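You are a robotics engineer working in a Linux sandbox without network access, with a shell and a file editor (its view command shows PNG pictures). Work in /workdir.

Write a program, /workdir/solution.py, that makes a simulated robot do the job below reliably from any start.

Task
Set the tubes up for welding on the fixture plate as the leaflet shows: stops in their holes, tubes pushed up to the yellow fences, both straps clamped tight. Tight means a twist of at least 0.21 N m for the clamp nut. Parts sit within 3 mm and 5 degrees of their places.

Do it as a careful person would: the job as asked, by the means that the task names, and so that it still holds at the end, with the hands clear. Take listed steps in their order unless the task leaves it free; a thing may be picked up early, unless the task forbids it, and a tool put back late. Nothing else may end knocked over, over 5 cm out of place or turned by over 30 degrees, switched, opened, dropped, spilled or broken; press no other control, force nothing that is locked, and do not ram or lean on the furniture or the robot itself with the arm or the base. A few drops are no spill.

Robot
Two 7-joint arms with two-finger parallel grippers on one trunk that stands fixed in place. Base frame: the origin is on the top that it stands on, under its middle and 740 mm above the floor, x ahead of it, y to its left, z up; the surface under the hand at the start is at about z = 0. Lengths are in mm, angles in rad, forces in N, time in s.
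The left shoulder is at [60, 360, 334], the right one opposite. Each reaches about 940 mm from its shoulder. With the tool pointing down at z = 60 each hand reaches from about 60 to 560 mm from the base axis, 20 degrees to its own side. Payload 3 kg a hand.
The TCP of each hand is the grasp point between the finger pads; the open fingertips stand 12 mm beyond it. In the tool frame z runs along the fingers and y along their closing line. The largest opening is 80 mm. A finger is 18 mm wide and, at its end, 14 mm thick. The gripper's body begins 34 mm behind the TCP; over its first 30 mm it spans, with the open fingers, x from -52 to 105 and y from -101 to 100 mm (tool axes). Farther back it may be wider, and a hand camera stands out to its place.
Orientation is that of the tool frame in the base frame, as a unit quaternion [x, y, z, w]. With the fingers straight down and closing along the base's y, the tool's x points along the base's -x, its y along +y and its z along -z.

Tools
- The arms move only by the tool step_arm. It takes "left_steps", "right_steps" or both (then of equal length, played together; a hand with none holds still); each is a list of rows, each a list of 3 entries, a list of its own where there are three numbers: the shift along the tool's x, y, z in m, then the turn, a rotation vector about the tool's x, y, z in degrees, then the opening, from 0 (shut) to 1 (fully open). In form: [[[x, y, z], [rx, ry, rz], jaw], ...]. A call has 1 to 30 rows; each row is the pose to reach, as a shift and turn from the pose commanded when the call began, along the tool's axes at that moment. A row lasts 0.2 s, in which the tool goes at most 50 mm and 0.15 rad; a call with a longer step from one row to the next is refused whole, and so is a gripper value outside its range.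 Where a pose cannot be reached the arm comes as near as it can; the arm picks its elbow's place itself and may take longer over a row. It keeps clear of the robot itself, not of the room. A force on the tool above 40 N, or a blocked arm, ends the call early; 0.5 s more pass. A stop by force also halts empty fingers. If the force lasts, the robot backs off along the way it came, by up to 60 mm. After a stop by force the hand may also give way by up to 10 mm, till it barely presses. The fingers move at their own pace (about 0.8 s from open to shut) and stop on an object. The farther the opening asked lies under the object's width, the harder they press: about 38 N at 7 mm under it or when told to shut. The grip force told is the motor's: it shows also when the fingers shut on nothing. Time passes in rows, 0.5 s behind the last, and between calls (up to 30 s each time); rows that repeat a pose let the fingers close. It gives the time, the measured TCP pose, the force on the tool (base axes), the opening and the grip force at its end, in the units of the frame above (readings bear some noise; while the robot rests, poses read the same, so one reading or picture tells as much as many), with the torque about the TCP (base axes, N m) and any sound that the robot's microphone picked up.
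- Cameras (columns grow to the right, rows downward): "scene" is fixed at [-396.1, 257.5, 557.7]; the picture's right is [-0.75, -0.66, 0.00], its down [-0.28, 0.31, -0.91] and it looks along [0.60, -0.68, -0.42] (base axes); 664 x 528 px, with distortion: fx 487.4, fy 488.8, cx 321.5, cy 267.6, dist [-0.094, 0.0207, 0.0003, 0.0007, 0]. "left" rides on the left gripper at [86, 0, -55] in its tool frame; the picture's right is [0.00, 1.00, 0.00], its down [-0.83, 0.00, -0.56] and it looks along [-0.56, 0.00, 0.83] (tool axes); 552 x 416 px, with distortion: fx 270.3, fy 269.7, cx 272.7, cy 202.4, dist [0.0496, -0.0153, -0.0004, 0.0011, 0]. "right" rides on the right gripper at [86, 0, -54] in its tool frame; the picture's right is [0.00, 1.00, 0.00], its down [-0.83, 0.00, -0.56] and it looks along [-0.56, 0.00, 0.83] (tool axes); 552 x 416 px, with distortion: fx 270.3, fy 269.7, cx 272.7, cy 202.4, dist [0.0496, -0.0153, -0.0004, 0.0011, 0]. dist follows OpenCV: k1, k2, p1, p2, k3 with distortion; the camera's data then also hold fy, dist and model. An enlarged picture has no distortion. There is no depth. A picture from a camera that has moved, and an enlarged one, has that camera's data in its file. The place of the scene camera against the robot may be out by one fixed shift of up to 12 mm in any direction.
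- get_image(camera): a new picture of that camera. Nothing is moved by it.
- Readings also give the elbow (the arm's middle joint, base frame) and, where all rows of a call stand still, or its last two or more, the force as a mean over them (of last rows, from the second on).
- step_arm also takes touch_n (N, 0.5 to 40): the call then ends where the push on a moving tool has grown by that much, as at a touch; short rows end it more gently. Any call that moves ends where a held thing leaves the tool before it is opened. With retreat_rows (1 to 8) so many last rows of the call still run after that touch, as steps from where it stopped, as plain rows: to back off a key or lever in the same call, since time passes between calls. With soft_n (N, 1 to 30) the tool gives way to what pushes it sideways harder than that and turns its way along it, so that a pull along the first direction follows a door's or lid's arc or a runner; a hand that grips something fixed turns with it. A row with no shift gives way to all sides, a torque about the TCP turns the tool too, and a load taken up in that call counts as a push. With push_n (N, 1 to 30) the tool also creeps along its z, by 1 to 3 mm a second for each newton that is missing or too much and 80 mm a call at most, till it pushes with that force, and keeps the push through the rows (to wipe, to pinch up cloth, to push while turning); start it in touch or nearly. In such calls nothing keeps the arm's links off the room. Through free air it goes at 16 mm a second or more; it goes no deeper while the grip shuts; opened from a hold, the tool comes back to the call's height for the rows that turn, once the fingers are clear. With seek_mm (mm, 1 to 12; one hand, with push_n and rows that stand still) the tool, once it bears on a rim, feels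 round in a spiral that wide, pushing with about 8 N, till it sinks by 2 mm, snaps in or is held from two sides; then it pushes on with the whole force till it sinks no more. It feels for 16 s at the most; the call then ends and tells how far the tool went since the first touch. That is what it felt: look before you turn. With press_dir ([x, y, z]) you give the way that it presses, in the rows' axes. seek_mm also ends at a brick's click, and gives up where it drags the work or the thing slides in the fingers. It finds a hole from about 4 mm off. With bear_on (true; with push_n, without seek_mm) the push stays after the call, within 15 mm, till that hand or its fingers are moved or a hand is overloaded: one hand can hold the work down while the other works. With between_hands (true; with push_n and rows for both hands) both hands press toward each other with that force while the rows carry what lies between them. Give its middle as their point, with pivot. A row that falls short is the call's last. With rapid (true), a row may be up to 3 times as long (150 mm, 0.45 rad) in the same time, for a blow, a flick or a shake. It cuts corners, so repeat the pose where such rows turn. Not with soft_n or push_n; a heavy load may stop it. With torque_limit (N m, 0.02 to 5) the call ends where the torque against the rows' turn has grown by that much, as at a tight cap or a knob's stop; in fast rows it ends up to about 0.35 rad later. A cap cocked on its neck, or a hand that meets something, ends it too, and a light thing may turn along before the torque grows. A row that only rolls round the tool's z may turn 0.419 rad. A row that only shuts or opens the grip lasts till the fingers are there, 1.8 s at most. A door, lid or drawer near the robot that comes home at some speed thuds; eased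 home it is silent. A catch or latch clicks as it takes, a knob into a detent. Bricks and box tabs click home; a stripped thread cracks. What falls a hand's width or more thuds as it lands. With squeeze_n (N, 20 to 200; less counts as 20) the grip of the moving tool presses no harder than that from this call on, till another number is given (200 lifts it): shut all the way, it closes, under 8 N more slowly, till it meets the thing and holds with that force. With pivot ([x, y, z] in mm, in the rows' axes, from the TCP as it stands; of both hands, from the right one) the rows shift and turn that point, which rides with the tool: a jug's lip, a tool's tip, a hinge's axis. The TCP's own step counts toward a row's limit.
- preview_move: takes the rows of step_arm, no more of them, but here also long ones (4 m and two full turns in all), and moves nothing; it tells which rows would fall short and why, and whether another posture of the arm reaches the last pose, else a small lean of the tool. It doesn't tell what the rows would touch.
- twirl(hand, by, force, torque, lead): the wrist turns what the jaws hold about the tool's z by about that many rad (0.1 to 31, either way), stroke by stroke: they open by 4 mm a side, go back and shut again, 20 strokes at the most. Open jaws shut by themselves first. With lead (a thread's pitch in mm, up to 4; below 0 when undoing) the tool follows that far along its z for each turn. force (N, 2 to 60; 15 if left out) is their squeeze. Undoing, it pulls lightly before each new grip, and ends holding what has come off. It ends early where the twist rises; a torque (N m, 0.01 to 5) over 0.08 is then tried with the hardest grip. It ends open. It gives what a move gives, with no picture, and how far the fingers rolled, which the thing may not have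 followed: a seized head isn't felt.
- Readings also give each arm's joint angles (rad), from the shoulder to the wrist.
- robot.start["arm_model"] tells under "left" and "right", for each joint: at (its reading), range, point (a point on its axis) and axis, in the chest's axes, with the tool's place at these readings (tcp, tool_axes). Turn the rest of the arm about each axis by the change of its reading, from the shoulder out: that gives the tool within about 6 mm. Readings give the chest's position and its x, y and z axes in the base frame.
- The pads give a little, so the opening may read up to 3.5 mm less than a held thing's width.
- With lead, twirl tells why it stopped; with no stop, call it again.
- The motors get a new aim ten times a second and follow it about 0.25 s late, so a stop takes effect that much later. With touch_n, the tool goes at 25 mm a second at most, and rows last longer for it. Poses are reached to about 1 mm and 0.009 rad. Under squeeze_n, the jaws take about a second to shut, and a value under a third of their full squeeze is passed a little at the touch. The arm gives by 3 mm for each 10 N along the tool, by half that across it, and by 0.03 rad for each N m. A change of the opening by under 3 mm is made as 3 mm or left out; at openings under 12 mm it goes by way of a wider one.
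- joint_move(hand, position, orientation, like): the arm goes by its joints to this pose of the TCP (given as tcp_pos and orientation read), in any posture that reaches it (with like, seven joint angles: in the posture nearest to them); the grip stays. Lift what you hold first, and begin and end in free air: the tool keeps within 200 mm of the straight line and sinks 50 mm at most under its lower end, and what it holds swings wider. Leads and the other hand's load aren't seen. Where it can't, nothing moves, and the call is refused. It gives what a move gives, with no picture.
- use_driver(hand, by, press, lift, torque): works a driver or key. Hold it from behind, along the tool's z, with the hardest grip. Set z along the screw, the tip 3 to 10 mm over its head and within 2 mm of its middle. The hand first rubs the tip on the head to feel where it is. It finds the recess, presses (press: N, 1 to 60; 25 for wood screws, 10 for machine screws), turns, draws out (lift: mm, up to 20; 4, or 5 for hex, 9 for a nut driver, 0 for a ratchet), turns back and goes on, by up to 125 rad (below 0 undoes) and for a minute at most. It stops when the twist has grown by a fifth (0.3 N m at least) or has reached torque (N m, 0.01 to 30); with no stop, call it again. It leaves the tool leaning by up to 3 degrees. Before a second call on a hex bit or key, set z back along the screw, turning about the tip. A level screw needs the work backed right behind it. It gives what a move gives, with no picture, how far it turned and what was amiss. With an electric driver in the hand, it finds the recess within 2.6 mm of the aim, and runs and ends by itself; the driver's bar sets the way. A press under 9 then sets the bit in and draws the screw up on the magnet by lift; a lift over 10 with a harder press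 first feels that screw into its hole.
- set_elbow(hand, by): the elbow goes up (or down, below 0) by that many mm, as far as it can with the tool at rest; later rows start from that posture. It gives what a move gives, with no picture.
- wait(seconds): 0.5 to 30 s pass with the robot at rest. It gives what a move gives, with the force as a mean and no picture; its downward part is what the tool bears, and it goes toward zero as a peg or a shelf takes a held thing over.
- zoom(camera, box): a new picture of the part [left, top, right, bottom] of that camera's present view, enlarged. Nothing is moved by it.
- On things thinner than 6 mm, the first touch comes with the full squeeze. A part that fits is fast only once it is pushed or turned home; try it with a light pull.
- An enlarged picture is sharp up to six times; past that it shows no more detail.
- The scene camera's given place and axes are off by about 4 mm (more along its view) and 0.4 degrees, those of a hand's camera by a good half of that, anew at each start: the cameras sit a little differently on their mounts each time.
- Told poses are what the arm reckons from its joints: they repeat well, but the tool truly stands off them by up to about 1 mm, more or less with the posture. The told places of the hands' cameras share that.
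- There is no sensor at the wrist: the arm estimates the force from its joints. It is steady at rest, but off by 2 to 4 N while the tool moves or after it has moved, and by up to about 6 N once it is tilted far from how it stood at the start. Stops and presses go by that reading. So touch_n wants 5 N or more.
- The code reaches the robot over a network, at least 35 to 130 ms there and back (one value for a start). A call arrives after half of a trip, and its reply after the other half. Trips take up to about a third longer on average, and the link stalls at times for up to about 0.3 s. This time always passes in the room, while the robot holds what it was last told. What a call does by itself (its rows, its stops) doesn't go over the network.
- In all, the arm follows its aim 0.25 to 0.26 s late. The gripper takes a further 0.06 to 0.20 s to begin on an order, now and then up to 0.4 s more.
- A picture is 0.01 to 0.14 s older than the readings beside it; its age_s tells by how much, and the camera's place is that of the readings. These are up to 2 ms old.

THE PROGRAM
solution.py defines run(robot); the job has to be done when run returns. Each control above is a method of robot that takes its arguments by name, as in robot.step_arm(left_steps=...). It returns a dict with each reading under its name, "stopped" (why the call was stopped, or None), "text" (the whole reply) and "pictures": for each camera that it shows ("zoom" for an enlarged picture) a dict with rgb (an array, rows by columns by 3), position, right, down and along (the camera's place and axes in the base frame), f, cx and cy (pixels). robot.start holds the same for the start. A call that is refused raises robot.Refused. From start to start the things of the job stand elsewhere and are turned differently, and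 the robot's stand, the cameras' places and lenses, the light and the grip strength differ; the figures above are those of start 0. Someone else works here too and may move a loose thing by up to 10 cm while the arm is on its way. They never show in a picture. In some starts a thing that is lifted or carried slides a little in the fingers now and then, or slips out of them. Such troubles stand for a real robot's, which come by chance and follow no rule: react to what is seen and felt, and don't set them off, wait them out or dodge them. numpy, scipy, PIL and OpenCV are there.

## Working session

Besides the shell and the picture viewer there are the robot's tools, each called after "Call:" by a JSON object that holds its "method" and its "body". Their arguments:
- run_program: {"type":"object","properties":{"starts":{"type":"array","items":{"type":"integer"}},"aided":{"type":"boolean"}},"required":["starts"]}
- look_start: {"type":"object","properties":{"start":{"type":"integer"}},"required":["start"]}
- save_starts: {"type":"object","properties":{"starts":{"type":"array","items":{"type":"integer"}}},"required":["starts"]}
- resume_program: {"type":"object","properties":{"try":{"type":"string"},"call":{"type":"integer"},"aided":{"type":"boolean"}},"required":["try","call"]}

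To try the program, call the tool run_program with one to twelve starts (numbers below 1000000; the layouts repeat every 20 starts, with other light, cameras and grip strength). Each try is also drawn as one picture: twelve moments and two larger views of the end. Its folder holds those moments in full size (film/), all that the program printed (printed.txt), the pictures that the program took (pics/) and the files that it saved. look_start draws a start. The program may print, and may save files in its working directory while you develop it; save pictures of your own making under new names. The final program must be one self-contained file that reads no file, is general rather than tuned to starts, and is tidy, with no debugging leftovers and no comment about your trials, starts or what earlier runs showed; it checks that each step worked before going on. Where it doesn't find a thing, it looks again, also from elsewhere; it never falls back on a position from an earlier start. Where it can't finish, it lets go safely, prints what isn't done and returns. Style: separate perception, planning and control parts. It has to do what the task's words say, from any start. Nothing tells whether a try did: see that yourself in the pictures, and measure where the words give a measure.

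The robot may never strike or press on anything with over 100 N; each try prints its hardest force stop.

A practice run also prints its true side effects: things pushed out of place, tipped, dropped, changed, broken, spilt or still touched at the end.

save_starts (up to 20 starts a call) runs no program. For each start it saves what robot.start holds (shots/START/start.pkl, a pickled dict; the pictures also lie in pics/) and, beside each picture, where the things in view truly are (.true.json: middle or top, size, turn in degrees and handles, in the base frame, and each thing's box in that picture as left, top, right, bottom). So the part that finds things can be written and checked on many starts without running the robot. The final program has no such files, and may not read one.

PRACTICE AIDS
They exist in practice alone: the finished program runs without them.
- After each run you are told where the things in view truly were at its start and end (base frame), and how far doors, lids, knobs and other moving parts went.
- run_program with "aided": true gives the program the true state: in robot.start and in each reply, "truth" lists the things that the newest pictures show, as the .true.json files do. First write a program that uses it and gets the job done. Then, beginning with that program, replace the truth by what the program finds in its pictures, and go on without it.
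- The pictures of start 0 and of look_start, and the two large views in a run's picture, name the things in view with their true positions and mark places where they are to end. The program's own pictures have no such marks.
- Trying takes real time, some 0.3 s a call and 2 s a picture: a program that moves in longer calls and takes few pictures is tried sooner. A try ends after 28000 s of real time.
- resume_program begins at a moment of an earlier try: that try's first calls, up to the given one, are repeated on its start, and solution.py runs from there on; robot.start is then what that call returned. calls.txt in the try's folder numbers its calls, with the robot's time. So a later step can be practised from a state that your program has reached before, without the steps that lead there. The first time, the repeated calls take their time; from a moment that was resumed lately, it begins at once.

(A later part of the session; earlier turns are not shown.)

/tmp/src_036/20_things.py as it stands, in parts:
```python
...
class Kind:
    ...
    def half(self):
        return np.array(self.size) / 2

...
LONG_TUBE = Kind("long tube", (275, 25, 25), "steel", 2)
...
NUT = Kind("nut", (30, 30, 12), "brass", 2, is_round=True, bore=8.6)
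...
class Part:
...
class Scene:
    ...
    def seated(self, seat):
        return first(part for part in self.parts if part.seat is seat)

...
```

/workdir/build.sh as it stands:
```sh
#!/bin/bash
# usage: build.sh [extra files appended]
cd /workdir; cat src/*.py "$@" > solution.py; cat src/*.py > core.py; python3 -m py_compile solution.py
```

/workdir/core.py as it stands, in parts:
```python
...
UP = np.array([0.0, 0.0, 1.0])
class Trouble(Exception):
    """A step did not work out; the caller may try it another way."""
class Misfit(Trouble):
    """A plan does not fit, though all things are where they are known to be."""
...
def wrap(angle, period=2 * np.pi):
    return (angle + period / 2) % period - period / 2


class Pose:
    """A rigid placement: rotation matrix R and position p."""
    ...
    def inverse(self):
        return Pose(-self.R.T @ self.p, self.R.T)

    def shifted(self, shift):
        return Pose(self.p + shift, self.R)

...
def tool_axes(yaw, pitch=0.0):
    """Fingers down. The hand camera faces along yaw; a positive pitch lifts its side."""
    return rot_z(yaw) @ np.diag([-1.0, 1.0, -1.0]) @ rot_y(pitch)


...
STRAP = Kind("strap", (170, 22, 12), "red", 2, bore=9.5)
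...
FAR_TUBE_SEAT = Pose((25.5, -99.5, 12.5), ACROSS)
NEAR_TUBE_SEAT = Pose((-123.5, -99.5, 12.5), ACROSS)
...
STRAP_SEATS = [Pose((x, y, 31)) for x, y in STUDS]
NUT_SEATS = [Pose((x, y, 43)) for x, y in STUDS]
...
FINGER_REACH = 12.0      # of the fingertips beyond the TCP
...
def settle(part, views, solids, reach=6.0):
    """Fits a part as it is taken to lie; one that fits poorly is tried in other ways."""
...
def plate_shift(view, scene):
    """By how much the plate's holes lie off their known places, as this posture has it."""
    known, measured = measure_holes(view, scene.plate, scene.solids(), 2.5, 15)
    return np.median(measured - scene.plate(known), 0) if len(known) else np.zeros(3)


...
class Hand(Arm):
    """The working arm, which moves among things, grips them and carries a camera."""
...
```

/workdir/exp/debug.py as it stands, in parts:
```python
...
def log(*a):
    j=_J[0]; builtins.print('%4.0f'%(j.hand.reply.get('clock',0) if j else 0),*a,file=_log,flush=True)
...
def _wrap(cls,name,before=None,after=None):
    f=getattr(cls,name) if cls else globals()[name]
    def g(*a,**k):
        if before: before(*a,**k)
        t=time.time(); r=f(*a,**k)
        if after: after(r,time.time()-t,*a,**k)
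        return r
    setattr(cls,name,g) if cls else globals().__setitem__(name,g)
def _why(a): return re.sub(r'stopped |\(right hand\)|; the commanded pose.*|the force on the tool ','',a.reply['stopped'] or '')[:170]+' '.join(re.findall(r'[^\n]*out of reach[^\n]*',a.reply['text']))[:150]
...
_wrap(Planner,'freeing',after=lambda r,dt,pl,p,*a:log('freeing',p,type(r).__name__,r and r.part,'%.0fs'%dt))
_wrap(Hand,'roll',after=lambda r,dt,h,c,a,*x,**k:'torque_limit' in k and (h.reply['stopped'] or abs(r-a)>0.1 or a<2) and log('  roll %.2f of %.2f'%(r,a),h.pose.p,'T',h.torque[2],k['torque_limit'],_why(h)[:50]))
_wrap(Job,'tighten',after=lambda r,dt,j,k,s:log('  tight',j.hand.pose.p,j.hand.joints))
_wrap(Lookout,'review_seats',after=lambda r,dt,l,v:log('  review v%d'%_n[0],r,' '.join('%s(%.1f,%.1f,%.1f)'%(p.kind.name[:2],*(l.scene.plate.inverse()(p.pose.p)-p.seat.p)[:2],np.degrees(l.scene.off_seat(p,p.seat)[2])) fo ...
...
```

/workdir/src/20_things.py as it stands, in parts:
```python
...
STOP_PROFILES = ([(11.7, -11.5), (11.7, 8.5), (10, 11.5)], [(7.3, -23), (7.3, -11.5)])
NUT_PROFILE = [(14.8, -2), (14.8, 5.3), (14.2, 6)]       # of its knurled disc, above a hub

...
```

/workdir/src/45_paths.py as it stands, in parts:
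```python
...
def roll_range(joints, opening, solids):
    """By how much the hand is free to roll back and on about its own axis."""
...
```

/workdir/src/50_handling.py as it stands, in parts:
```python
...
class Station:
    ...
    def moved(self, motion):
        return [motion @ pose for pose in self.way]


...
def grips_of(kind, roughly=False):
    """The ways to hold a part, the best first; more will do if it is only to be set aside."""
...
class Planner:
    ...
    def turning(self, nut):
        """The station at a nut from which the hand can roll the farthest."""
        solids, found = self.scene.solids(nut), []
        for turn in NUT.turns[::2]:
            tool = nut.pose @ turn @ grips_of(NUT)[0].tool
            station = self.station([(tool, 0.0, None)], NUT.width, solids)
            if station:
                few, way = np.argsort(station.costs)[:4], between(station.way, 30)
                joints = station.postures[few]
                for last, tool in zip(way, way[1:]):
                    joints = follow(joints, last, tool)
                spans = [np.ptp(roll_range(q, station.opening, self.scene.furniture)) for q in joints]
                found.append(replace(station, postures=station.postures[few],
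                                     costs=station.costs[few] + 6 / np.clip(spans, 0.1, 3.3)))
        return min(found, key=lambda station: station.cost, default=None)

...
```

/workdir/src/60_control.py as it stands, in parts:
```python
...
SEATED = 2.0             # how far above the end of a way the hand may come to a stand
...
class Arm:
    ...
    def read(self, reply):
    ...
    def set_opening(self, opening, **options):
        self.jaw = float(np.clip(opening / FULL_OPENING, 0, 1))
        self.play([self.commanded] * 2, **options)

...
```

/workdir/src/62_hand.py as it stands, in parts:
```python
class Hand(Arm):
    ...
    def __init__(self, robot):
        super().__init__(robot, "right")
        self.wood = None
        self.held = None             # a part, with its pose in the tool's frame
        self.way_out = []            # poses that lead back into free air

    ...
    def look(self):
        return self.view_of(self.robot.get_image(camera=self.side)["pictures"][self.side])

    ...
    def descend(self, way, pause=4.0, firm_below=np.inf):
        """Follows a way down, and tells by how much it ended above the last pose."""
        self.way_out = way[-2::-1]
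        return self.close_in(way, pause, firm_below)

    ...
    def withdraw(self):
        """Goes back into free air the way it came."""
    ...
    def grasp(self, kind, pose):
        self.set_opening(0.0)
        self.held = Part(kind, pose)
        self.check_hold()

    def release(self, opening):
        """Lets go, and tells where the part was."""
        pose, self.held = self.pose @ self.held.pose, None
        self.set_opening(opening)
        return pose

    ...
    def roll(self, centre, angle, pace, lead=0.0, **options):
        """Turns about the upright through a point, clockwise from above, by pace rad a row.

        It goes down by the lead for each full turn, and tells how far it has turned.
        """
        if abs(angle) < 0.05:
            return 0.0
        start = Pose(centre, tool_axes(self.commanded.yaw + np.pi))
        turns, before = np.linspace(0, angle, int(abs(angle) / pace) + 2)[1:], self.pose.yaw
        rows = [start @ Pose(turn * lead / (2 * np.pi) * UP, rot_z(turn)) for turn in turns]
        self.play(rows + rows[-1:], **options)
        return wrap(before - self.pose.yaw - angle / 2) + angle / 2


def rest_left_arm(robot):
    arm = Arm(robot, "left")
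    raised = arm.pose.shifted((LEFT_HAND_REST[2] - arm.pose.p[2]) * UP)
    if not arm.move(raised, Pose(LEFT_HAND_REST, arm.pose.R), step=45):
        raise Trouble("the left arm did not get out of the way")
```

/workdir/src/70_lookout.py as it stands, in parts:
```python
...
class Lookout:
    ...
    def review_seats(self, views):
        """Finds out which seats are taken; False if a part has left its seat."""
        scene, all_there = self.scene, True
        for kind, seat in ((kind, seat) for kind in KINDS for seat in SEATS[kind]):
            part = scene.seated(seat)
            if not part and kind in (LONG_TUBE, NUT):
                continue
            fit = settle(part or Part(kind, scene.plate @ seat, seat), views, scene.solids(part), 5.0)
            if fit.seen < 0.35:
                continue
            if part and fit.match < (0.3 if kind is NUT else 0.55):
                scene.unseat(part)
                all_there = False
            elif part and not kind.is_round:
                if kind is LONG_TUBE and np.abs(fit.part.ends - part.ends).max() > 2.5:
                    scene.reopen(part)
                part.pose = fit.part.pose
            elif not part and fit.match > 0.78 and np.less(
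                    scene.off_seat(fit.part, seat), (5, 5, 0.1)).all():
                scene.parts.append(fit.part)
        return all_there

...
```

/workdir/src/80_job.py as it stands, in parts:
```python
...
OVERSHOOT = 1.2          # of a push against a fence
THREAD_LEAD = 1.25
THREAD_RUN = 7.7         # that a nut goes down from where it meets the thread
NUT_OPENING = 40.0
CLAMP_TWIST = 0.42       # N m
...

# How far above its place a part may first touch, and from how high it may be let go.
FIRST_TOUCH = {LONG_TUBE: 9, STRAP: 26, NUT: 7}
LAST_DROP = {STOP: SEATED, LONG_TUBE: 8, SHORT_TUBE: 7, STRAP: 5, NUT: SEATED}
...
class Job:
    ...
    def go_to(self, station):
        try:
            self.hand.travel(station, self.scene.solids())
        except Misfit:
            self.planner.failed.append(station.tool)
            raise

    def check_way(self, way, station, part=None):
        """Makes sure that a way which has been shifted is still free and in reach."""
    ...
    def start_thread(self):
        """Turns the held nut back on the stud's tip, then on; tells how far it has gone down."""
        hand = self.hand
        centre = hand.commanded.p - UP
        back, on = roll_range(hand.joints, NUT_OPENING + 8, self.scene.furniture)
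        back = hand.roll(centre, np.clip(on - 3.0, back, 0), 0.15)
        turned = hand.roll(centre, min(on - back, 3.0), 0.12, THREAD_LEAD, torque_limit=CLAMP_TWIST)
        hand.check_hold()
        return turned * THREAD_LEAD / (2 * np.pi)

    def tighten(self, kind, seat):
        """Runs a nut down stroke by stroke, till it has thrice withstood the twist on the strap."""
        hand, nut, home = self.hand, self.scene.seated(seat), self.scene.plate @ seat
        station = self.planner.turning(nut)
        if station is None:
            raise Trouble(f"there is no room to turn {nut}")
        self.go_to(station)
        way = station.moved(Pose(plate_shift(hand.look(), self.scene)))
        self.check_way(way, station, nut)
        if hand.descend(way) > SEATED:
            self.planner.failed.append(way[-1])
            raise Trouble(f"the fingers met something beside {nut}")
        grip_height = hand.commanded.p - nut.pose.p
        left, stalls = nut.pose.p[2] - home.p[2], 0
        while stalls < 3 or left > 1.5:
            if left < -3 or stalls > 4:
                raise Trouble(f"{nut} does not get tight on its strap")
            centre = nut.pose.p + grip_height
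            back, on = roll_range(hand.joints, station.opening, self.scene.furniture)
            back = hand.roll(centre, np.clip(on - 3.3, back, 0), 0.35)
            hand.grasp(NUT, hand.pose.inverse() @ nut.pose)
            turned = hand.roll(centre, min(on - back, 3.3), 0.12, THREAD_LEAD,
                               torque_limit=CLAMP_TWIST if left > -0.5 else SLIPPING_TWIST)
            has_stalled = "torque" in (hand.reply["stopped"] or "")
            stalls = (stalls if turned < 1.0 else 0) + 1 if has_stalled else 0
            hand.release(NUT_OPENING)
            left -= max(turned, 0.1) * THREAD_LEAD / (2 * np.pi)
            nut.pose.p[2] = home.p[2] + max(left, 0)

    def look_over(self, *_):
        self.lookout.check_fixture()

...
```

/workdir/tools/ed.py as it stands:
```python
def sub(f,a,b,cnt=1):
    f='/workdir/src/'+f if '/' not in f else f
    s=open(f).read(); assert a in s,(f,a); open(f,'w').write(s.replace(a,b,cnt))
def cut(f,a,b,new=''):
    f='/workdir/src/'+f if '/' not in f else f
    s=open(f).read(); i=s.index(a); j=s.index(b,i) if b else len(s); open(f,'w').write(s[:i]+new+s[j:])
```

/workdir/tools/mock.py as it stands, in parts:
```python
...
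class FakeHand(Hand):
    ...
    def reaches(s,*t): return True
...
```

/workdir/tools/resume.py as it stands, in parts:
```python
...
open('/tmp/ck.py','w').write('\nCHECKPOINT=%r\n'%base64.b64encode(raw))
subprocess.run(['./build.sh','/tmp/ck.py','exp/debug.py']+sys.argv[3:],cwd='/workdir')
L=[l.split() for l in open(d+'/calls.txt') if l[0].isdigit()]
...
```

View /workdir/v/t.png

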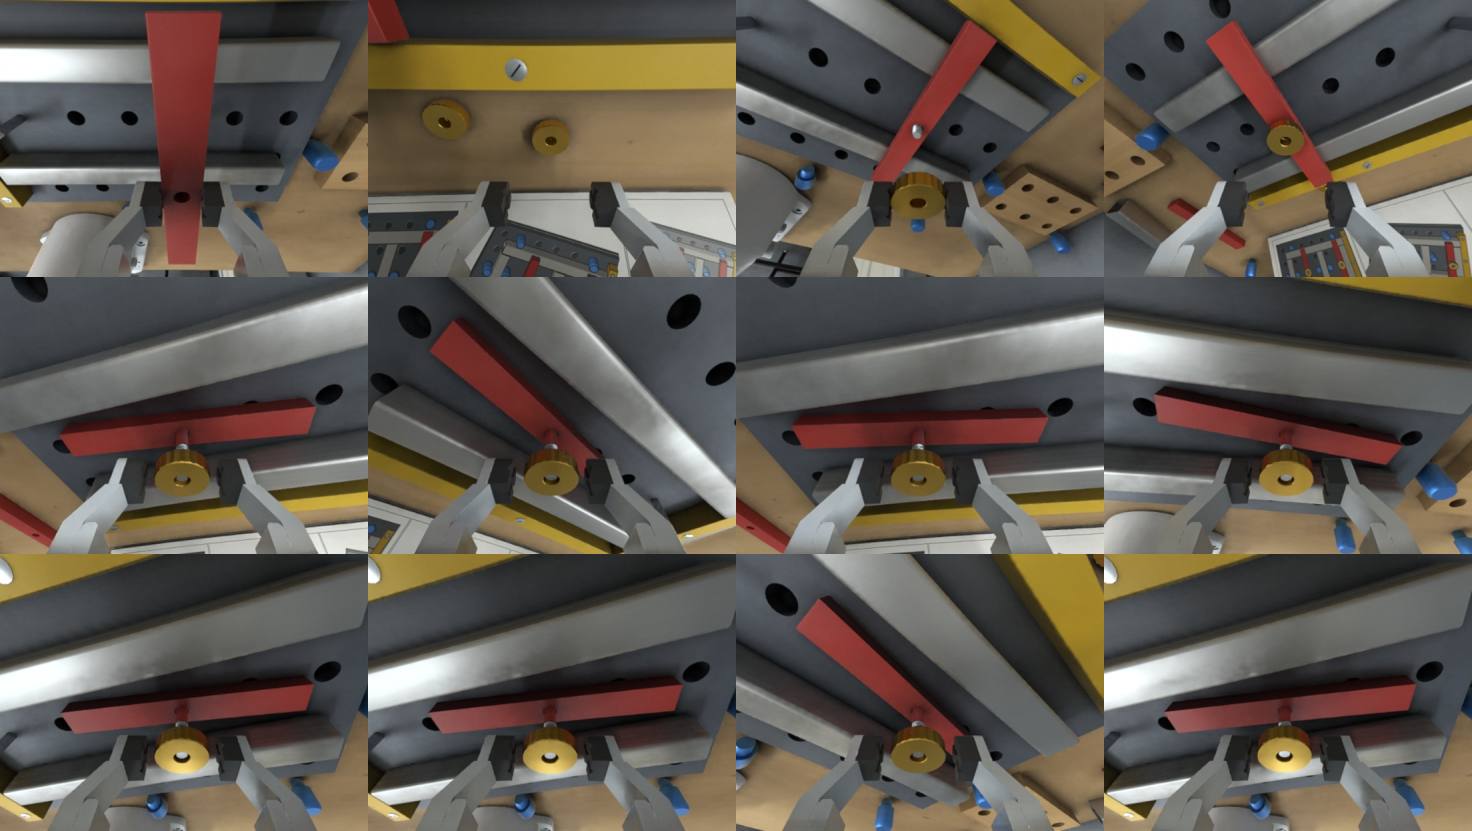

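```bash
cd /workdir && export OMP_NUM_THREADS=1; cat > /tmp/e.py <<'EOF'
exec(open('tools/ed.py').read())
f='src/80_job.py'
cut(f,'THREAD_LEAD = 1.25','\n# How far above','''BINDING_TWIST = 0.42     # N m, that a running nut is not forced beyond
PROOF_TWIST = 0.25       # N m, that a tight nut has to withstand
''')
sub(f,'THREAD_LEAD, torque_limit=CLAMP_TWIST)','THREAD_LEAD, torque_limit=BINDING_TWIST)')
cut(f,'    def tighten','    def look_over','''    def tighten(self, kind, seat):
        """Runs a nut down on its strap, draws it tight and proves it."""
        hand, nut, solids = self.hand, self.scene.seated(seat), self.scene.furniture
        station = self.planner.turning(nut)
        if station is None:
            raise Trouble(f"there is no room to turn {nut}")
        self.planner.failed.append(station.tool)
        self.go_to(station)
        way = station.moved(Pose(plate_shift(hand.look(), self.scene)))
        self.check_way(way, station, nut)
        left, stalls = hand.feel_nut(way), 0
        hand.set_opening(station.opening)
        if hand.descend([*way[:-1], way[-1].shifted(max(left, 0) * UP)]) > SEATED:
            raise Trouble(f"the fingers met something beside {nut}")
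        while left > (1.5 if stalls >= 2 else -1.2):
            if stalls > 5:
                raise Trouble(f"{nut} binds on its stud")
            nut.pose = (self.scene.plate @ seat).shifted(max(left, 0) * UP)
            turned, has_stalled = hand.turn_nut(way[-1].p, left, solids, 0.12, torque_limit=BINDING_TWIST)
            stalls = (stalls if turned < 1.0 else 0) + 1 if has_stalled else 0
            left -= turned * THREAD_LEAD / (2 * np.pi)
        nut.pose = self.scene.plate @ seat
        hand.draw_tight(way[-1].p, solids)
        if not any(hand.turn_nut(way[-1].p, 0, solids, 0.12, torque_limit=PROOF_TWIST)[1] for _ in range(6)):
            raise Trouble(f"{nut} does not withstand the twist")
        self.go_to(station)
        if hand.feel_nut(way) > SEATED:
            raise Misfit(f"{nut} is not down on its strap")

''')
f='src/62_hand.py'
sub(f,'''        return wrap(before - self.pose.yaw - angle / 2) + angle / 2
''','''        return wrap(before - self.pose.yaw - angle / 2) + angle / 2

    def feel_nut(self, way):
        """Touches a nut's top with the shut fingers; tells how far it stands above its seat."""
        on_top = way[-1].shifted((FINGER_REACH + NUT.half[2] - NUT_GRIP.p[2]) * UP)
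        self.set_opening(0.0)
        gap = self.descend([*way[:-1], on_top.shifted(-3 * UP)], THREAD_RUN + 10) - 3
        self.withdraw()
        return gap

    def turn_nut(self, seat, height, solids, pace, **options):
        """Rolls back, grips a nut at a height over its seat, turns it on and lets go.

        Tells how far the hand has turned, and whether the twist has stopped it.
        """
        centre = seat + max(height, 0) * UP
        back, on = roll_range(self.joints, NUT_OPENING + 6, solids)
        if on - back < 0.7:
            raise Misfit("the hand has no room to roll")
        back = self.roll(centre, np.clip(on - STROKE, back, 0), 0.3)
        self.grasp(NUT, NUT_GRIP.inverse())
        turned = self.roll(centre, min(on - back, STROKE), pace, THREAD_LEAD * (height > 0.3), **options)
        has_stalled, is_blocked = "torque" in (self.reply["stopped"] or ""), self.is_blocked
        self.release(NUT_OPENING)
        if is_blocked or turned < 0.3 and not has_stalled:
            raise Misfit("the arm cannot follow the turn")
        return turned, has_stalled

    def draw_tight(self, seat, solids):
        """Brisk strokes, in which the pads rattle over the knurls; a weak grip needs more of them."""
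        due = 30 * min(21 / self.squeeze, 1) ** 3
        while due > 0:
            due -= self.turn_nut(seat, 0, solids, 0.4)[0]
''')
sub(f,'''        self.set_opening(0.0)
        self.held = Part(kind, pose)
''','''        self.set_opening(0.0)
        self.held, self.squeeze = Part(kind, pose), float(self.reply["right_finger_force"])
''')
sub(f,'''        self.way_out = []  ''','''        self.squeeze = 0.0           # of the latest grasp
        self.way_out = []  ''')
sub('src/60_control.py','PECKS =','NUT_OPENING = 42.0\nSTROKE = 3.3             # that the hand rolls in one go\nPECKS =')
sub('src/20_things.py','NUT_PROFILE =','THREAD_LEAD = 1.25\nTHREAD_RUN = 7.7         # that a nut goes down from where it meets the thread\nNUT_PROFILE =')
sub('src/50_handling.py','tool = nut.pose @ turn @ grips_of(NUT)[0].tool','tool = self.scene.plate @ nut.seat @ turn @ NUT_GRIP')
sub('src/50_handling.py','"""The station at a nut from','"""The station at a nut\'s seat from')
f='src/70_lookout.py'
sub(f,'''            if not part and kind in (LONG_TUBE, NUT):
                continue
            fit = settle(part or Part(kind, scene.plate @ seat, seat), views, scene.solids(part), 5.0)
''','''            if not part and kind is LONG_TUBE:
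                continue
            place = scene.plate @ seat.shifted(THREAD_RUN * (kind is NUT) * UP)
            fit = settle(part or Part(kind, place, seat), views, scene.solids(part), 5.0)
''')
sub(f,'elif not part and fit.match > 0.78 and np.less(','elif not part and fit.match > (0.35 if kind is NUT else 0.78) and np.less(')
EOF
python3 /tmp/e.py; grep -n "^RAKE_GRIP" -B3 -A3 src/*.py | cut -c1-170; grep -n "^def pad_pose" -A6 src/50_handling.py;  grep -n "^def ways_to" -A24 src/50_handling.py; grep -n "^HOVER" src/*.py; grep -n "tighten\|roll\|NUT\|bear" tools/mock.py | cut -c1-260
```

```text
src/50_handling.py-94-
src/50_handling.py-95-
src/50_handling.py-96-RAKE_SLANT = np.radians(30)
src/50_handling.py:97:RAKE_GRIP = Grip(pad_pose((18, 0, lowest_tip(RAKE_SLANT) - 4.5), 0, RAKE_SLANT), 0.0)
src/50_handling.py-98-RAKE_TIP = LONG_TUBE.half * (-1, 0, -1)
src/50_handling.py-99-
src/50_handling.py-100-
86:def pad_pose(point, yaw, pitch):
87-    """The tool pose that has the middle of the pads at the point."""
88-    return Pose(point, tool_axes(yaw, pitch)) @ Pose((0, 0, -PAD_MIDDLE))
89-
90-
91-def lowest_tip(pitch):
92-    """How far the fingertips reach below the middle of the pads."""
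158:def ways_to(tool, opening, solids, load, rise=0.0):
159-    """Free ways from a hovering pose to the tool pose; what is held comes down the last bit."""
160-    for up, back in EXITS:
161-        above = tool.shifted(max(up, rise) * UP)
162-        way = [above @ Pose((0, 0, -back)), above, tool] if back else [above, tool]
163-        path = between(way, 7)
164-        room = hand_clearance(path, opening, solids)
165-        if room[0] < 10 or room.min() < LEAST_ROOM:
166-            continue
167-        if hand_clearance(path, opening, ROBOT_SOLIDS).min() < 0:
168-            continue
169-        if len(load):
170-            room = load_clearance(between(way[:-1], 7), load, solids + ROBOT_SOLIDS[1:])
171-            if room[0] < 4 or room.min() < 2:
172-                continue
173-        yield way
174-
175-
176-def pushed(bar, line, spot):
177-    """Where a bar ends that is pushed up to a line, squarely or at one spot near an end."""
178-    near, far = sorted(line.inverse()(bar.ends), key=lambda end: abs(end[0] - (spot or 0)))
179-    along = (near[0] + far[0]) / 2
180-    pivot = far + 0.2 * (near - far)
181-    slope = 0.0 if spot is None else pivot[1] / (pivot[0] - spot)
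182-    return line @ Pose((along, slope * (along - (spot or 0)), 0), rot_z(slope))
60:    def tighten(s,k,seat):
61:        s.hand.left=0; Job.tighten(s,k,seat)
```

```bash
cd /workdir && export OMP_NUM_THREADS=1; cat > /tmp/e.py <<'EOF'
exec(open('tools/ed.py').read())
sub('src/50_handling.py','RAKE_SLANT = np.radians(30)\n','NUT_GRIP = Pose((0, 0, 11.5), tool_axes(0))      # so high that the fingertips clear the strap\nRAKE_SLANT = np.radians(30)\n')
sub('src/50_handling.py','self.station([(tool, 0.0, None)], NUT.width, solids)','self.station([(tool, 0.0, None)], NUT.width, solids, rise=30)')
cut('exp/debug.py',"_wrap(Hand,'roll'","_wrap(Job,'tighten',after","""_wrap(Hand,'roll',after=lambda r,dt,h,c,a,*x,**k:(h.reply['stopped'] or abs(r-a)>0.1 or 0<a<2 or np.abs(h.pose.p-c)[:2].max()>1.5 or abs(h.pose.p-c)[2]>2) and log('  roll %.2f of %.2f'%(r,a),x[0],h.pose.p-c,k.get('torque_limit'),_why(h)[:60]))
_wrap(Hand,'feel_nut',after=lambda r,dt,h,w:log('  felt %.1f'%r,'squeeze',h.squeeze,h.joints))
""")
EOF
python3 /tmp/e.py; sed -n 1,75p tools/mock.py | cut -c1-240 | grep -n -A14 "^class"|head -64
```

```text
9:class FakeHand(Hand):
10-    def __init__(s):
11-        s.joints=np.array([0,-0.3,0,2.2,0,1.2,0.]); s.pose=s.commanded=Postures(s.joints).tool(); s.opening=80.; s.held=None; s.way_out=[]; s.reply={'stopped':None}; s.left=0
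12-    def goto(s,p):
13-        q=inverse_kinematics(p); q=q[posture_room(q,[])>-30] if len(q) else q
14-        if len(q): s.joints=q[joint_distance(q,s.joints).argmin()]
15-        s.pose=s.commanded=p
16-    def play(s,poses,**o):
17-        s.reply={'stopped':None}
18-        if 'torque_limit' in o:
19-            s.left+=1
20-            if J.scene.seated(J.step[2]) and J.scene.seated(J.step[2]).pose.p[2]<63.2: s.reply={'stopped':'torque'}; return False
21-        for p in poses[::3]+poses[-1:]: s.goto(p)
22-        return True
23-    def reaches(s,*t): return True
--
30:class FakeLookout(Lookout):
31-    def first_survey(s): pass
32-    def survey(s,a=0): pass
33-    def remeasure(s,p): pass
34-    def measure_held(s,exactly): pass
35-    def check_fixture(s): pass
36-    def review_seats(s,v):
37-        if len(v)<3: J.notes.append('views%d'%len(v))
38-        return True
39-    def inspect(s,part):
40-        if not s.view(part.pose.p,130+part.kind.size[0]/2.5,np.degrees(part.pose.yaw)+np.array([90,-90,60,-60,120,-120,0,180]),(26,14,34),s.scene.solids()): raise Trouble('no view')
41-core.plate_shift=lambda *a:np.zeros(3); core.rest_left_arm=lambda r:None
42-core.print=lambda *a:(J.notes.append(a[0][:90]) if not a[0].startswith(('The tubes are','Not done')) else None, V and print(*a))
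43:class Mock(Job):
44-    def __init__(s,sc):
45-        s.robot=None; s.hand=FakeHand(); s.scene=sc; s.planner=Planner(sc); s.lookout=FakeLookout(s.hand,s.planner); s.notes=[]
46-    def open_steps(s):
47-        o=Job.open_steps(s); s.step=o and o[0]; return o
48-    def pick(s,t):
49-        if V: print('pick',t.part,'cost %.1f %.1f %.1f'%(t.grip.cost,t.pick.cost,t.place.cost),_tool(t.pick.tool),'->',_tool(t.place.tool),t.pick.opening,t.place.opening,'%.0fs'%(time.time()-t0),flush=True)
50-        elif t.cost>9 or not t.part.is_upright: s.notes.append('%s%s p%d>p%d c%.0f'%(t.part.kind.name[:2],'' if t.part.is_upright else 'L',_pitch(t.pick.tool),_pitch(t.place.tool),t.cost))
51-        Job.pick(s,t)
52-    def set_aside(s,st=None): s.notes.append('aside:'+s.hand.held.kind.name[:5]); Job.set_aside(s,st)
53-    def drag(s,k):
54-        s.notes.append('drag:%s %d'%(k.part.kind.name[:5],np.linalg.norm(k.target.p-k.part.pose.p))); Job.drag(s,k)
55-    def shove(s,k,**o):
56-        if V or o: s.notes.append('shove o%d %s c%.1f'%(k.station.opening,_tool(k.station.way[2]),k.cost))
57-        Job.shove(s,k,**o)
```

```bash
cd /workdir && export OMP_NUM_THREADS=1; cat > /tmp/e.py <<'EOF'
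exec(open('tools/ed.py').read())
sub('tools/mock.py',"    def reaches(s,*t): return True\n","""    def reaches(s,*t): return True
    def look(s): return None
    def feel_nut(s,w):
        Hand.feel_nut(s,w); return J.scene.seated(J.step[2]).pose.p[2]-63
    def grasp(s,k,p):
        s.set_opening(k.width); s.held=Part(k,p); s.squeeze=21.
""")
EOF
python3 /tmp/e.py; cat > exp/nut3.py <<'EOF'

STEPS=[("put_in", LONG_TUBE, FAR_TUBE_SEAT),("put_in", LONG_TUBE, NEAR_TUBE_SEAT)]+[("put_in", STRAP, s) for s in STRAP_SEATS]+[(a, NUT, s) for s in NUT_SEATS for a in ("put_in","tighten")]
_Y=[]
def _yaw(h,c):
    r=h.robot.get_image(camera='right')
    t=r.get('truth') or []
    if isinstance(t,dict): t=t.get('things') or sum([v if isinstance(v,list) else v.get('things',[]) for v in t.values()],[])
    c=[x for x in t if 'nut' in x['name'] and np.linalg.norm(np.array(x['centre'][:2])-c[:2])<10]
    return c and int(c[0]['yaw'])
_wrap(Hand,'turn_nut',after=lambda r,dt,h,c,hh,so,pace,**k:hh<1.4 and _Y.append('%s%s%s'%('B' if pace>0.2 else 'P' if k.get('torque_limit')==PROOF_TWIST else '[%.1f]'%hh,_yaw(h,c),'*%.1f'%r[0] if r[1] else '')))
def _flush(*a): log('  X',*a,*_Y); _Y.clear()
def _more(r,dt,h,c,solids):
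    _flush('job',h.squeeze)
    if h.squeeze>27:
        back,on=roll_range(h.joints,48,solids); h.roll(c,np.clip(back+2.1,0,on),0.3)
        h.set_opening(0.0); h.roll(c,-2.0,0.3); h.set_opening(NUT_OPENING,squeeze_n=20); _flush('undone',_yaw(h,c))
        for p in (0.12,0.12)+(0.4,)*8: h.turn_nut(c,0,solids,p)
        _flush('weak',h.squeeze); h.set_opening(NUT_OPENING,squeeze_n=200)
        for p in (0.12,0.12): h.turn_nut(c,0,solids,p)
        _flush('full',h.squeeze)
    else:
        for p in (0.25,)*3+(0.05,)*2: h.turn_nut(c,0,solids,p)
        _flush('more 0.25 0.05')
        for p in (0.4,)*3: h.turn_nut(c+(1.5,0,0),0,solids,p)
        _flush('eccentric')
_wrap(Hand,'draw_tight',after=_more)
_wrap(Job,'tighten',after=lambda *a:_flush('proof'))
EOF
./build.sh exp/debug.py exp/nut3.py; timeout 500 python3 tools/mock.py 18 | tail -3 | cut -c 200-
```

```text
1.5; shove o0 (228,-482,41 y-90 p15) c1.6; drag:short 37; drag:strap 80; strokes18; strokes37
```

Call:
{"method": "run_program", "body": {"starts": [0,97,99,118], "aided": true}}

```text
start 0: the program crashed; ended at 371 s after 185 calls; force stops 0; side effects: none; picture: runs/038_start0/film.png
truly, at the start (base frame, mm): long tube middle [454.0, -92.0, 13.0], turned 9.0 degrees; long tube middle [318.0, -186.0, 13.0], turned 1.0 degrees; short tube middle [191.0, -261.0, 13.0], turned -8.0 degrees; short tube middle [404.0, -257.0, 13.0], turned -177.0 degrees; short tube middle [515.0, -806.0, 13.0], turned 179.0 degrees; round stop middle [87.0, -527.0, 17.0], turned -150.0 degrees; round stop middle [168.0, -803.0, 17.0], turned -122.0 degrees; round stop middle [37.0, -731.0, 17.0], turned -91.0 degrees; round stop middle [163.0, -556.0, 17.0], turned -136.0 degrees; round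 stop middle [93.0, -780.0, 17.0], turned 41.0 degrees; round stop middle [68.0, -592.0, 17.0], turned -51.0 degrees; clamp strap middle [458.0, -704.0, 6.0], turned -85.0 degrees; clamp strap middle [415.0, -752.0, 6.0], turned -92.0 degrees; clamp nut middle [491.0, -436.0, 6.0], turned -119.0 degrees; clamp nut middle [472.0, -543.0, 6.0], turned 152.0 degrees; stop block middle [260.0, -765.0, 9.0], turned -90.0 degrees
truly, at the end (base frame, mm): long tube middle [371.0, -474.0, 33.0], turned -90.0 degrees; long tube middle [261.0, -474.0, 33.0], turned -90.0 degrees; short tube middle [191.0, -261.0, 13.0], turned -8.0 degrees; short tube middle [404.0, -257.0, 13.0], turned -177.0 degrees; short tube middle [515.0, -806.0, 13.0], turned 179.0 degrees; round stop middle [87.0, -527.0, 17.0], turned -150.0 degrees; round stop middle [168.0, -803.0, 17.0], turned -122.0 degrees; round stop middle [37.0, -731.0, 17.0], turned -91.0 degrees; round stop middle [93.0, -780.0, 17.0], turned 41.0 degrees; round stop middle [68.0, -592.0, 17.0], turned -51.0 degrees; clamp strap middle [315.0, -364.0, 51.0], turned -89.0 degrees; clamp strap middle [316.0, -514.0, 51.0], turned 90.0 degrees; clamp nut middle [315.0, -365.0, 64.0], turned -84.0 degrees; welding leaflet middle [632.0, -449.0, 133.0], turned -89.0 degrees; knurled foot middle [331.0, -6.0, 24.0], turned -90.0 degrees; knurled foot middle [259.0, -6.0, 24.0], turned -90.0 degrees
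Traceback (most recent call last):
  File "solution.py", line 2975, in run
    Job(robot).run()
    ~~~~~~~~~~~~~~^^
  File "solution.py", line 2991, in g
    t=time.time(); r=f(*a,**k)
                     ~^^^^^^^^
  File "solution.py", line 2962, in run
    self.work()
    ~~~~~~~~~^^
  File "solution.py", line 2947, in work
    getattr(self, action)(kind, seat)
    ~~~~~~~~~~~~~~~~~~~~~^^^^^^^^^^^^
  File "solution.py", line 2991, in g
    t=time.time(); r=f(*a,**k)
                     ~^^^^^^^^
  File "solution.py", line 2991, in g
    t=time.time(); r=f(*a,**k)
                     ~^^^^^^^^
  File "solution.py", line 2991, in g
    t=time.time(); r=f(*a,**k)
                     ~^^^^^^^^
  File "solution.py", line 2890, in tighten
    turned, has_stalled = hand.turn_nut(way[-1].p, left, solids, 0.12, torque_limit=BINDING_TWIST)
                          ~~~~~~~~~~~~~^^^^^^^^^^^^^^^^^^^^^^^^^^^^^^^^^^^^^^^^^^^^^^^^^^^^^^^^^^^
  File "solution.py", line 2991, in g
    t=time.time(); r=f(*a,**k)
                     ~^^^^^^^^
  File "solution.py", line 2357, in turn_nut
    back = self.roll(centre, np.clip(on - STROKE, back, 0), 0.3)
  File "solution.py", line 2991, in g
    t=time.time(); r=f(*a,**k)
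                     ~^^^^^^^^
  File "solution.py", line 2337, in roll
    self.play(rows + rows[-1:], **options)
    ~~~~~~~~~^^^^^^^^^^^^^^^^^^^^^^^^^^^^^
  File "solution.py", line 2991, in g
    t=time.time(); r=f(*a,**k)
                     ~^^^^^^^^
  File "solution.py", line 2152, in play
    self.read(self.robot.step_arm(**self.encode(part), **options))
              ~~~~~~~~~~~~~~~~~~~^^^^^^^^^^^^^^^^^^^^^^^^^^^^^^^^
Refused: row 1 steps farther than a row can; nothing moved

start 97: the program ran to its end; ended at 1006 s after 502 calls; force stops 0; side effects: none; picture: runs/038_start97/film.png
truly, at the start (base frame, mm): long tube middle [347.0, -69.0, 13.0], turned -2.0 degrees; long tube middle [275.0, -159.0, 13.0], turned 0.0 degrees; short tube middle [476.0, -416.0, 13.0], turned -112.0 degrees; short tube middle [323.0, -248.0, 13.0], turned -47.0 degrees; short tube middle [424.0, -806.0, 13.0], turned -2.0 degrees; round stop middle [368.0, -875.0, 17.0], turned 176.0 degrees; round stop middle [471.0, -656.0, 17.0], turned -114.0 degrees; round stop middle [177.0, -678.0, 17.0], turned -34.0 degrees; round stop middle [613.0, -806.0, 17.0], turned 143.0 degrees; round stop middle [225.0, -876.0, 17.0], turned 139.0 degrees; round stop middle [122.0, -566.0, 17.0], turned 19.0 degrees; clamp strap middle [425.0, -700.0, 6.0], turned -90.0 degrees; clamp strap middle [420.0, -752.0, 6.0], turned -81.0 degrees; clamp nut middle [458.0, -534.0, 6.0], turned 93.0 degrees; clamp nut middle [473.0, -583.0, 6.0], turned -98.0 degrees; stop block middle [260.0, -765.0, 9.0], turned -90.0 degrees
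truly, at the end (base frame, mm): long tube middle [369.0, -474.0, 33.0], turned -90.0 degrees; long tube middle [261.0, -474.0, 33.0], turned 90.0 degrees; short tube middle [476.0, -416.0, 13.0], turned -112.0 degrees; short tube middle [323.0, -248.0, 13.0], turned -47.0 degrees; clamp strap middle [316.0, -366.0, 51.0], turned -90.0 degrees; clamp strap middle [315.0, -514.0, 51.0], turned 90.0 degrees; clamp nut middle [315.0, -515.0, 63.0], turned 30.0 degrees; clamp nut middle [315.0, -365.0, 63.0], turned 3.0 degrees; welding leaflet middle [629.0, -491.0, 133.0], turned -89.0 degrees; upturned stool frame middle [335.0, 315.0, 60.0], turned -90.0 degrees; feet leaflet middle [629.0, 315.0, 133.0], turned -90.0 degrees
The tubes are set up and both straps are clamped.

start 99: the program crashed; ended at 457 s after 240 calls; force stops 0; side effects: none; picture: runs/038_start99/film.png
truly, at the start (base frame, mm): long tube middle [469.0, -81.0, 13.0], turned 0.0 degrees; long tube middle [231.0, -180.0, 13.0], turned -15.0 degrees; short tube middle [293.0, -270.0, 13.0], turned 5.0 degrees; short tube middle [446.0, -225.0, 13.0], turned 8.0 degrees; short tube middle [394.0, -848.0, 13.0], turned 165.0 degrees; round stop middle [270.0, -661.0, 17.0], turned -70.0 degrees; round stop middle [137.0, -619.0, 17.0], turned -23.0 degrees; round stop middle [210.0, -877.0, 17.0], turned -74.0 degrees; round stop middle [143.0, -435.0, 12.0], turned 93.0 degrees; round stop middle [623.0, -782.0, 17.0], turned -128.0 degrees; round stop middle [137.0, -794.0, 17.0], turned -163.0 degrees; clamp strap middle [423.0, -688.0, 6.0], turned -95.0 degrees; clamp strap middle [462.0, -760.0, 6.0], turned -87.0 degrees; clamp nut middle [475.0, -449.0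, 6.0], turned -176.0 degrees; clamp nut middle [458.0, -526.0, 6.0], turned 73.0 degrees; stop block middle [260.0, -765.0, 9.0], turned -90.0 degrees
truly, at the end (base frame, mm): long tube middle [262.0, -475.0, 33.0], turned 90.0 degrees; long tube middle [370.0, -474.0, 33.0], turned -90.0 degrees; short tube middle [293.0, -270.0, 13.0], turned 5.0 degrees; short tube middle [446.0, -225.0, 13.0], turned 8.0 degrees; short tube middle [394.0, -848.0, 13.0], turned 165.0 degrees; round stop middle [270.0, -661.0, 17.0], turned -70.0 degrees; round stop middle [137.0, -619.0, 17.0], turned -23.0 degrees; round stop middle [210.0, -877.0, 17.0], turned -74.0 degrees; round stop middle [143.0, -435.0, 12.0], turned 93.0 degrees; round stop middle [623.0, -782.0, 17.0], turned -128.0 degrees; round stop middle [137.0, -794.0, 17.0], turned -163.0 degrees; clamp strap middle [316.0, -365.0, 51.0], turned -90.0 degrees; clamp strap middle [315.0, -516.0, 51.0], turned 90.0 degrees; clamp nut middle [315.0, -365.0, 63.0], turned 77.0 degrees; clamp nut middle [458.0, -526.0, 6.0], turned 73.0 degrees; welding leaflet middle [643.0, -481.0, 133.0], turned -88.0 degrees
Traceback (most recent call last):
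  File "solution.py", line 2975, in run
    Job(robot).run()
    ~~~~~~~~~~~~~~^^
  File "solution.py", line 2991, in g
    t=time.time(); r=f(*a,**k)
                     ~^^^^^^^^
  File "solution.py", line 2962, in run
    self.work()
    ~~~~~~~~~^^
  File "solution.py", line 2947, in work
    getattr(self, action)(kind, seat)
    ~~~~~~~~~~~~~~~~~~~~~^^^^^^^^^^^^
  File "solution.py", line 2991, in g
    t=time.time(); r=f(*a,**k)
                     ~^^^^^^^^
  File "solution.py", line 2991, in g
    t=time.time(); r=f(*a,**k)
                     ~^^^^^^^^
  File "solution.py", line 2991, in g
    t=time.time(); r=f(*a,**k)
                     ~^^^^^^^^
  File "solution.py", line 2894, in tighten
    hand.draw_tight(way[-1].p, solids)
    ~~~~~~~~~~~~~~~^^^^^^^^^^^^^^^^^^^
  File "solution.py", line 2992, in g
    if after: after(r,time.time()-t,*a,**k)
              ~~~~~^^^^^^^^^^^^^^^^^^^^^^^^
  File "solution.py", line 3057, in _more
    for p in (0.12,0.12)+(0.4,)*8: h.turn_nut(c,0,solids,p)
                                   ~~~~~~~~~~^^^^^^^^^^^^^^
  File "solution.py", line 2991, in g
    t=time.time(); r=f(*a,**k)
                     ~^^^^^^^^
  File "solution.py", line 2357, in turn_nut
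    back = self.roll(centre, np.clip(on - STROKE, back, 0), 0.3)
  File "solution.py", line 2991, in g
    t=time.time(); r=f(*a,**k)
                     ~^^^^^^^^
  File "solution.py", line 2337, in roll
    self.play(rows + rows[-1:], **options)
    ~~~~~~~~~^^^^^^^^^^^^^^^^^^^^^^^^^^^^^
  File "solution.py", line 2991, in g
    t=time.time(); r=f(*a,**k)
                     ~^^^^^^^^
  File "solution.py", line 2152, in play
    self.read(self.robot.step_arm(**self.encode(part), **options))
              ~~~~~~~~~~~~~~~~~~~^^^^^^^^^^^^^^^^^^^^^^^^^^^^^^^^
Refused: row 1 steps farther than a row can; nothing moved

start 118: the program crashed; ended at 414 s after 227 calls; force stops 0; side effects: none; picture: runs/038_start118/film.png
truly, at the start (base frame, mm): long tube middle [374.0, 4.0, 13.0], turned 1.0 degrees; long tube middle [294.0, -54.0, 13.0], turned 0.0 degrees; short tube middle [237.0, -153.0, 13.0], turned -157.0 degrees; short tube middle [423.0, -328.0, 13.0], turned -109.0 degrees; short tube middle [352.0, -716.0, 13.0], turned -1.0 degrees; round stop middle [411.0, -512.0, 17.0], turned -92.0 degrees; round stop middle [345.0, -581.0, 12.0], turned -1.0 degrees; round stop middle [400.0, -557.0, 17.0], turned 22.0 degrees; round stop middle [369.0, -656.0, 17.0], turned -157.0 degrees; round stop middle [296.0, -595.0, 17.0], turned -54.0 degrees; clamp strap middle [443.0, -603.0, 6.0], turned 91.0 degrees; clamp strap middle [430.0, -761.0, 6.0], turned -89.0 degrees; clamp nut middle [438.0, -177.0, 6.0], turned 94.0 degrees; clamp nut middle [438.0, -438.0, 6.0], turned -103.0 degrees; welding leaflet middle [580.0, -356.0, 133.0], turned -93.0 degrees; rubber glide middle [436.0, 94.0, 6.0], turned -90.0 degrees
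truly, at the end (base frame, mm): long tube middle [212.0, -475.0, 33.0], turned -90.0 degrees; long tube middle [320.0, -374.0, 33.0], turned 90.0 degrees; short tube middle [237.0, -153.0, 13.0], turned -157.0 degrees; short tube middle [423.0, -328.0, 13.0], turned -109.0 degrees; short tube middle [236.0, -25.0, 13.0], turned 0.0 degrees; round stop middle [411.0, -512.0, 17.0], turned -92.0 degrees; round stop middle [345.0, -581.0, 12.0], turned -1.0 degrees; round stop middle [400.0, -557.0, 17.0], turned 22.0 degrees; round stop middle [380.0, -73.0, 17.0], turned -157.0 degrees; round stop middle [296.0, -595.0, 17.0], turned -54.0 degrees; clamp strap middle [266.0, -265.0, 51.0], turned 90.0 degrees; clamp strap middle [264.0, -415.0, 51.0], turned 90.0 degrees; clamp nut middle [438.0, -177.0, 6.0], turned 94.0 degrees; clamp nut middle [265.0, -265.0, 67.0], turned 152.0 degrees; welding leaflet middle [580.0, -356.0, 133.0], turned -93.0 degrees; knurled foot middle [281.0, 94.0, 24.0], turned -90.0 degrees
Traceback (most recent call last):
  File "solution.py", line 2975, in run
    Job(robot).run()
    ~~~~~~~~~~~~~~^^
  File "solution.py", line 2991, in g
    t=time.time(); r=f(*a,**k)
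                     ~^^^^^^^^
  File "solution.py", line 2962, in run
    self.work()
    ~~~~~~~~~^^
  File "solution.py", line 2947, in work
    getattr(self, action)(kind, seat)
    ~~~~~~~~~~~~~~~~~~~~~^^^^^^^^^^^^
  File "solution.py", line 2991, in g
    t=time.time(); r=f(*a,**k)
                     ~^^^^^^^^
  File "solution.py", line 2991, in g
    t=time.time(); r=f(*a,**k)
                     ~^^^^^^^^
  File "solution.py", line 2991, in g
    t=time.time(); r=f(*a,**k)
                     ~^^^^^^^^
  File "solution.py", line 2890, in tighten
    turned, has_stalled = hand.turn_nut(way[-1].p, left, solids, 0.12, torque_limit=BINDING_TWIST)
                          ~~~~~~~~~~~~~^^^^^^^^^^^^^^^^^^^^^^^^^^^^^^^^^^^^^^^^^^^^^^^^^^^^^^^^^^^
  File "solution.py", line 2991, in g
    t=time.time(); r=f(*a,**k)
                     ~^^^^^^^^
  File "solution.py", line 2357, in turn_nut
    back = self.roll(centre, np.clip(on - STROKE, back, 0), 0.3)
  File "solution.py", line 2991, in g
    t=time.time(); r=f(*a,**k)
                     ~^^^^^^^^
  File "solution.py", line 2337, in roll
    self.play(rows + rows[-1:], **options)
    ~~~~~~~~~^^^^^^^^^^^^^^^^^^^^^^^^^^^^^
  File "solution.py", line 2991, in g
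    t=time.time(); r=f(*a,**k)
                     ~^^^^^^^^
  File "solution.py", line 2152, in play
    self.read(self.robot.step_arm(**self.encode(part), **options))
              ~~~~~~~~~~~~~~~~~~~^^^^^^^^^^^^^^^^^^^^^^^^^^^^^^^^
Refused: row 1 steps farther than a row can; nothing moved
```

```bash
cd /workdir && for s in 0 97 99 118; do echo "== $s"; grep "  X \|  roll\|tight\|felt" runs/038_start$s/log.txt | sed 's/the torque grew by the amount asked/TQ/; s/right hand out of reach, approached as far as/OOR/' | cut -c1-150 | head -42; done
```

```text
== 0
 212 == tighten
 226   felt 7.7 squeeze 37.9 [-1.28  0.21  1.41  2.66  2.68 -0.49  0.01]
 241   roll 2.70 of 2.69 0.12 [-0.24 -1.64 -1.01] 0.42 
 270   roll -3.20 of -3.20 0.3 [ 1.49 -1.99 -0.24] None 
 284   roll -3.20 of -3.20 0.3 [ 2.07 -3.29  0.27] None 
 297   roll -3.20 of -3.20 0.3 [ 2.   -5.48  0.93] None 
 309   roll -3.20 of -3.20 0.3 [ 3.08 -5.48  0.75] None 
 319   roll 3.20 of 3.30 0.12 [-0.61 -1.46 -0.3 ] 0.42 OOR the arm can: r
 324   roll -3.20 of -3.20 0.3 [ 3.87 -4.59  0.28] None 
 332   roll 3.20 of 3.30 0.12 [-0.62 -1.48 -1.26] 0.42 OOR the arm can: r
 336   roll -3.20 of -3.20 0.3 [ 4.98 -4.68  0.82] None 
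 344   roll 3.20 of 3.30 0.12 [-0.42 -1.67 -0.02] 0.42 OOR the arm can: r
 349   roll -3.20 of -3.20 0.3 [ 5.79 -4.08  0.56] None 
 357   roll 3.20 of 3.30 0.12 [-0.42 -1.57 -0.29] 0.42 OOR the arm can: r
 362   roll -3.20 of -3.20 0.3 [ 6.06 -3.78 -0.42] None 
 370   roll 3.18 of 3.30 0.12 [-0.63 -2.38 -1.75] 0.42 OOR the arm can: r
== 97
 211 == tighten
 227   felt 7.6 squeeze 21.3 [ 1.26  0.2  -1.41  2.66 -2.71 -0.48 -1.05]
 308   roll 2.82 of 2.81 0.12 [-0.8  -1.62 -0.81] 0.42 
 331   roll 2.81 of 2.80 0.12 [-1.3  -1.72 -0.59] 0.42 
 404   roll 1.61 of 3.11 0.12 [-0.29 -0.23 -0.66] 0.42 in row 14 : TQ
 499   X job 20.9 [0.9]14 [0.3]13 [-0.3]13*1.6 [-0.6]12 B10 B9 B8 B8 B7 B7 B6 B6 B6 B5
 565   X more 0.25 0.05 B5 B5 B5 [0.0]4 [0.0]4
 590   X eccentric B4 B4 B3
 608   roll 0.06 of 2.90 0.12 [-0.18 -0.87  0.25] 0.25 in row 2 : TQ
 623   felt 0.8 squeeze 20.9 [ 1.23  0.2  -1.39  2.66 -2.7  -0.49 -1.07]
 623   tight [ 315.12 -364.4   129.09] [ 1.23  0.2  -1.39  2.66 -2.7  -0.49 -1.07]
 623   X proof P3 P3*0.1
 658 == tighten
 676   felt 7.7 squeeze 20.8 [ 1.58  0.73 -1.8   2.95  1.15  0.78 -2.88]
 808   roll 1.96 of 3.30 0.12 [ 0.26 -0.11 -0.89] 0.42 in row 18 : TQ
 814   roll 0.25 of 3.30 0.12 [-0.21  0.    0.21] 0.42 in row 3 : TQ
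 889   X job 21.3 [1.2]53*2.0 [0.8]52*0.2 B41 B40 B39 B37 B36 B35 B33 B33 B32
 958   X more 0.25 0.05 B32 B32 B32 [0.0]31 [0.0]30
 984   X eccentric B30 B30 B30
 990   roll 0.20 of 3.30 0.12 [ 0.08 -0.2   0.19] 0.25 in row 4 : TQ
1006   felt 0.6 squeeze 20.9 [ 1.58  0.73 -1.8   2.95  1.15  0.79 -2.88]
1006   tight [ 314.07 -514.23  129.27] [ 1.58  0.73 -1.8   2.95  1.15  0.79 -2.88]
1006   X proof P30*0.2
== 99
 227 == tighten
 241   felt 7.5 squeeze 36.3 [-1.3   0.2   1.42  2.66  2.7  -0.48 -0.02]
 387   roll -3.21 of -3.20 0.3 [ 0.41 -1.87 -0.24] None 
 391   roll 0.90 of 3.30 0.12 [-1.48 -0.75  0.48] 0.42 in row 9 : TQ
 396   roll 0.13 of 2.90 0.12 [-0.51 -0.17 -0.38] 0.42 in row 3 : TQ
 411   X job 36.0 [1.4]134 [0.7]80*0.9 [0.5]77*0.1 B73 B72
 417   X undone 170
 451   roll -2.10 of -2.10 0.3 [-0.18 -1.54  0.2 ] None 
 455   roll 2.10 of 3.30 0.4 [-0.62 -1.9  -0.1 ] None OOR the arm can: r
== 118
 329   roll 1.59 of 1.59 0.12 [-0.41  0.46  0.38] 0.42 
 332 == tighten
 350   felt 7.9 squeeze 37.0 [-1.15  0.26  1.77  2.77  2.58 -0.48  0.61]
 405   roll -3.21 of -3.20 0.3 [ 1.6  -2.29  0.01] None 
 413   roll 3.20 of 3.30 0.12 [-0.49  2.01 -0.97] 0.42 OOR the arm can: r
```

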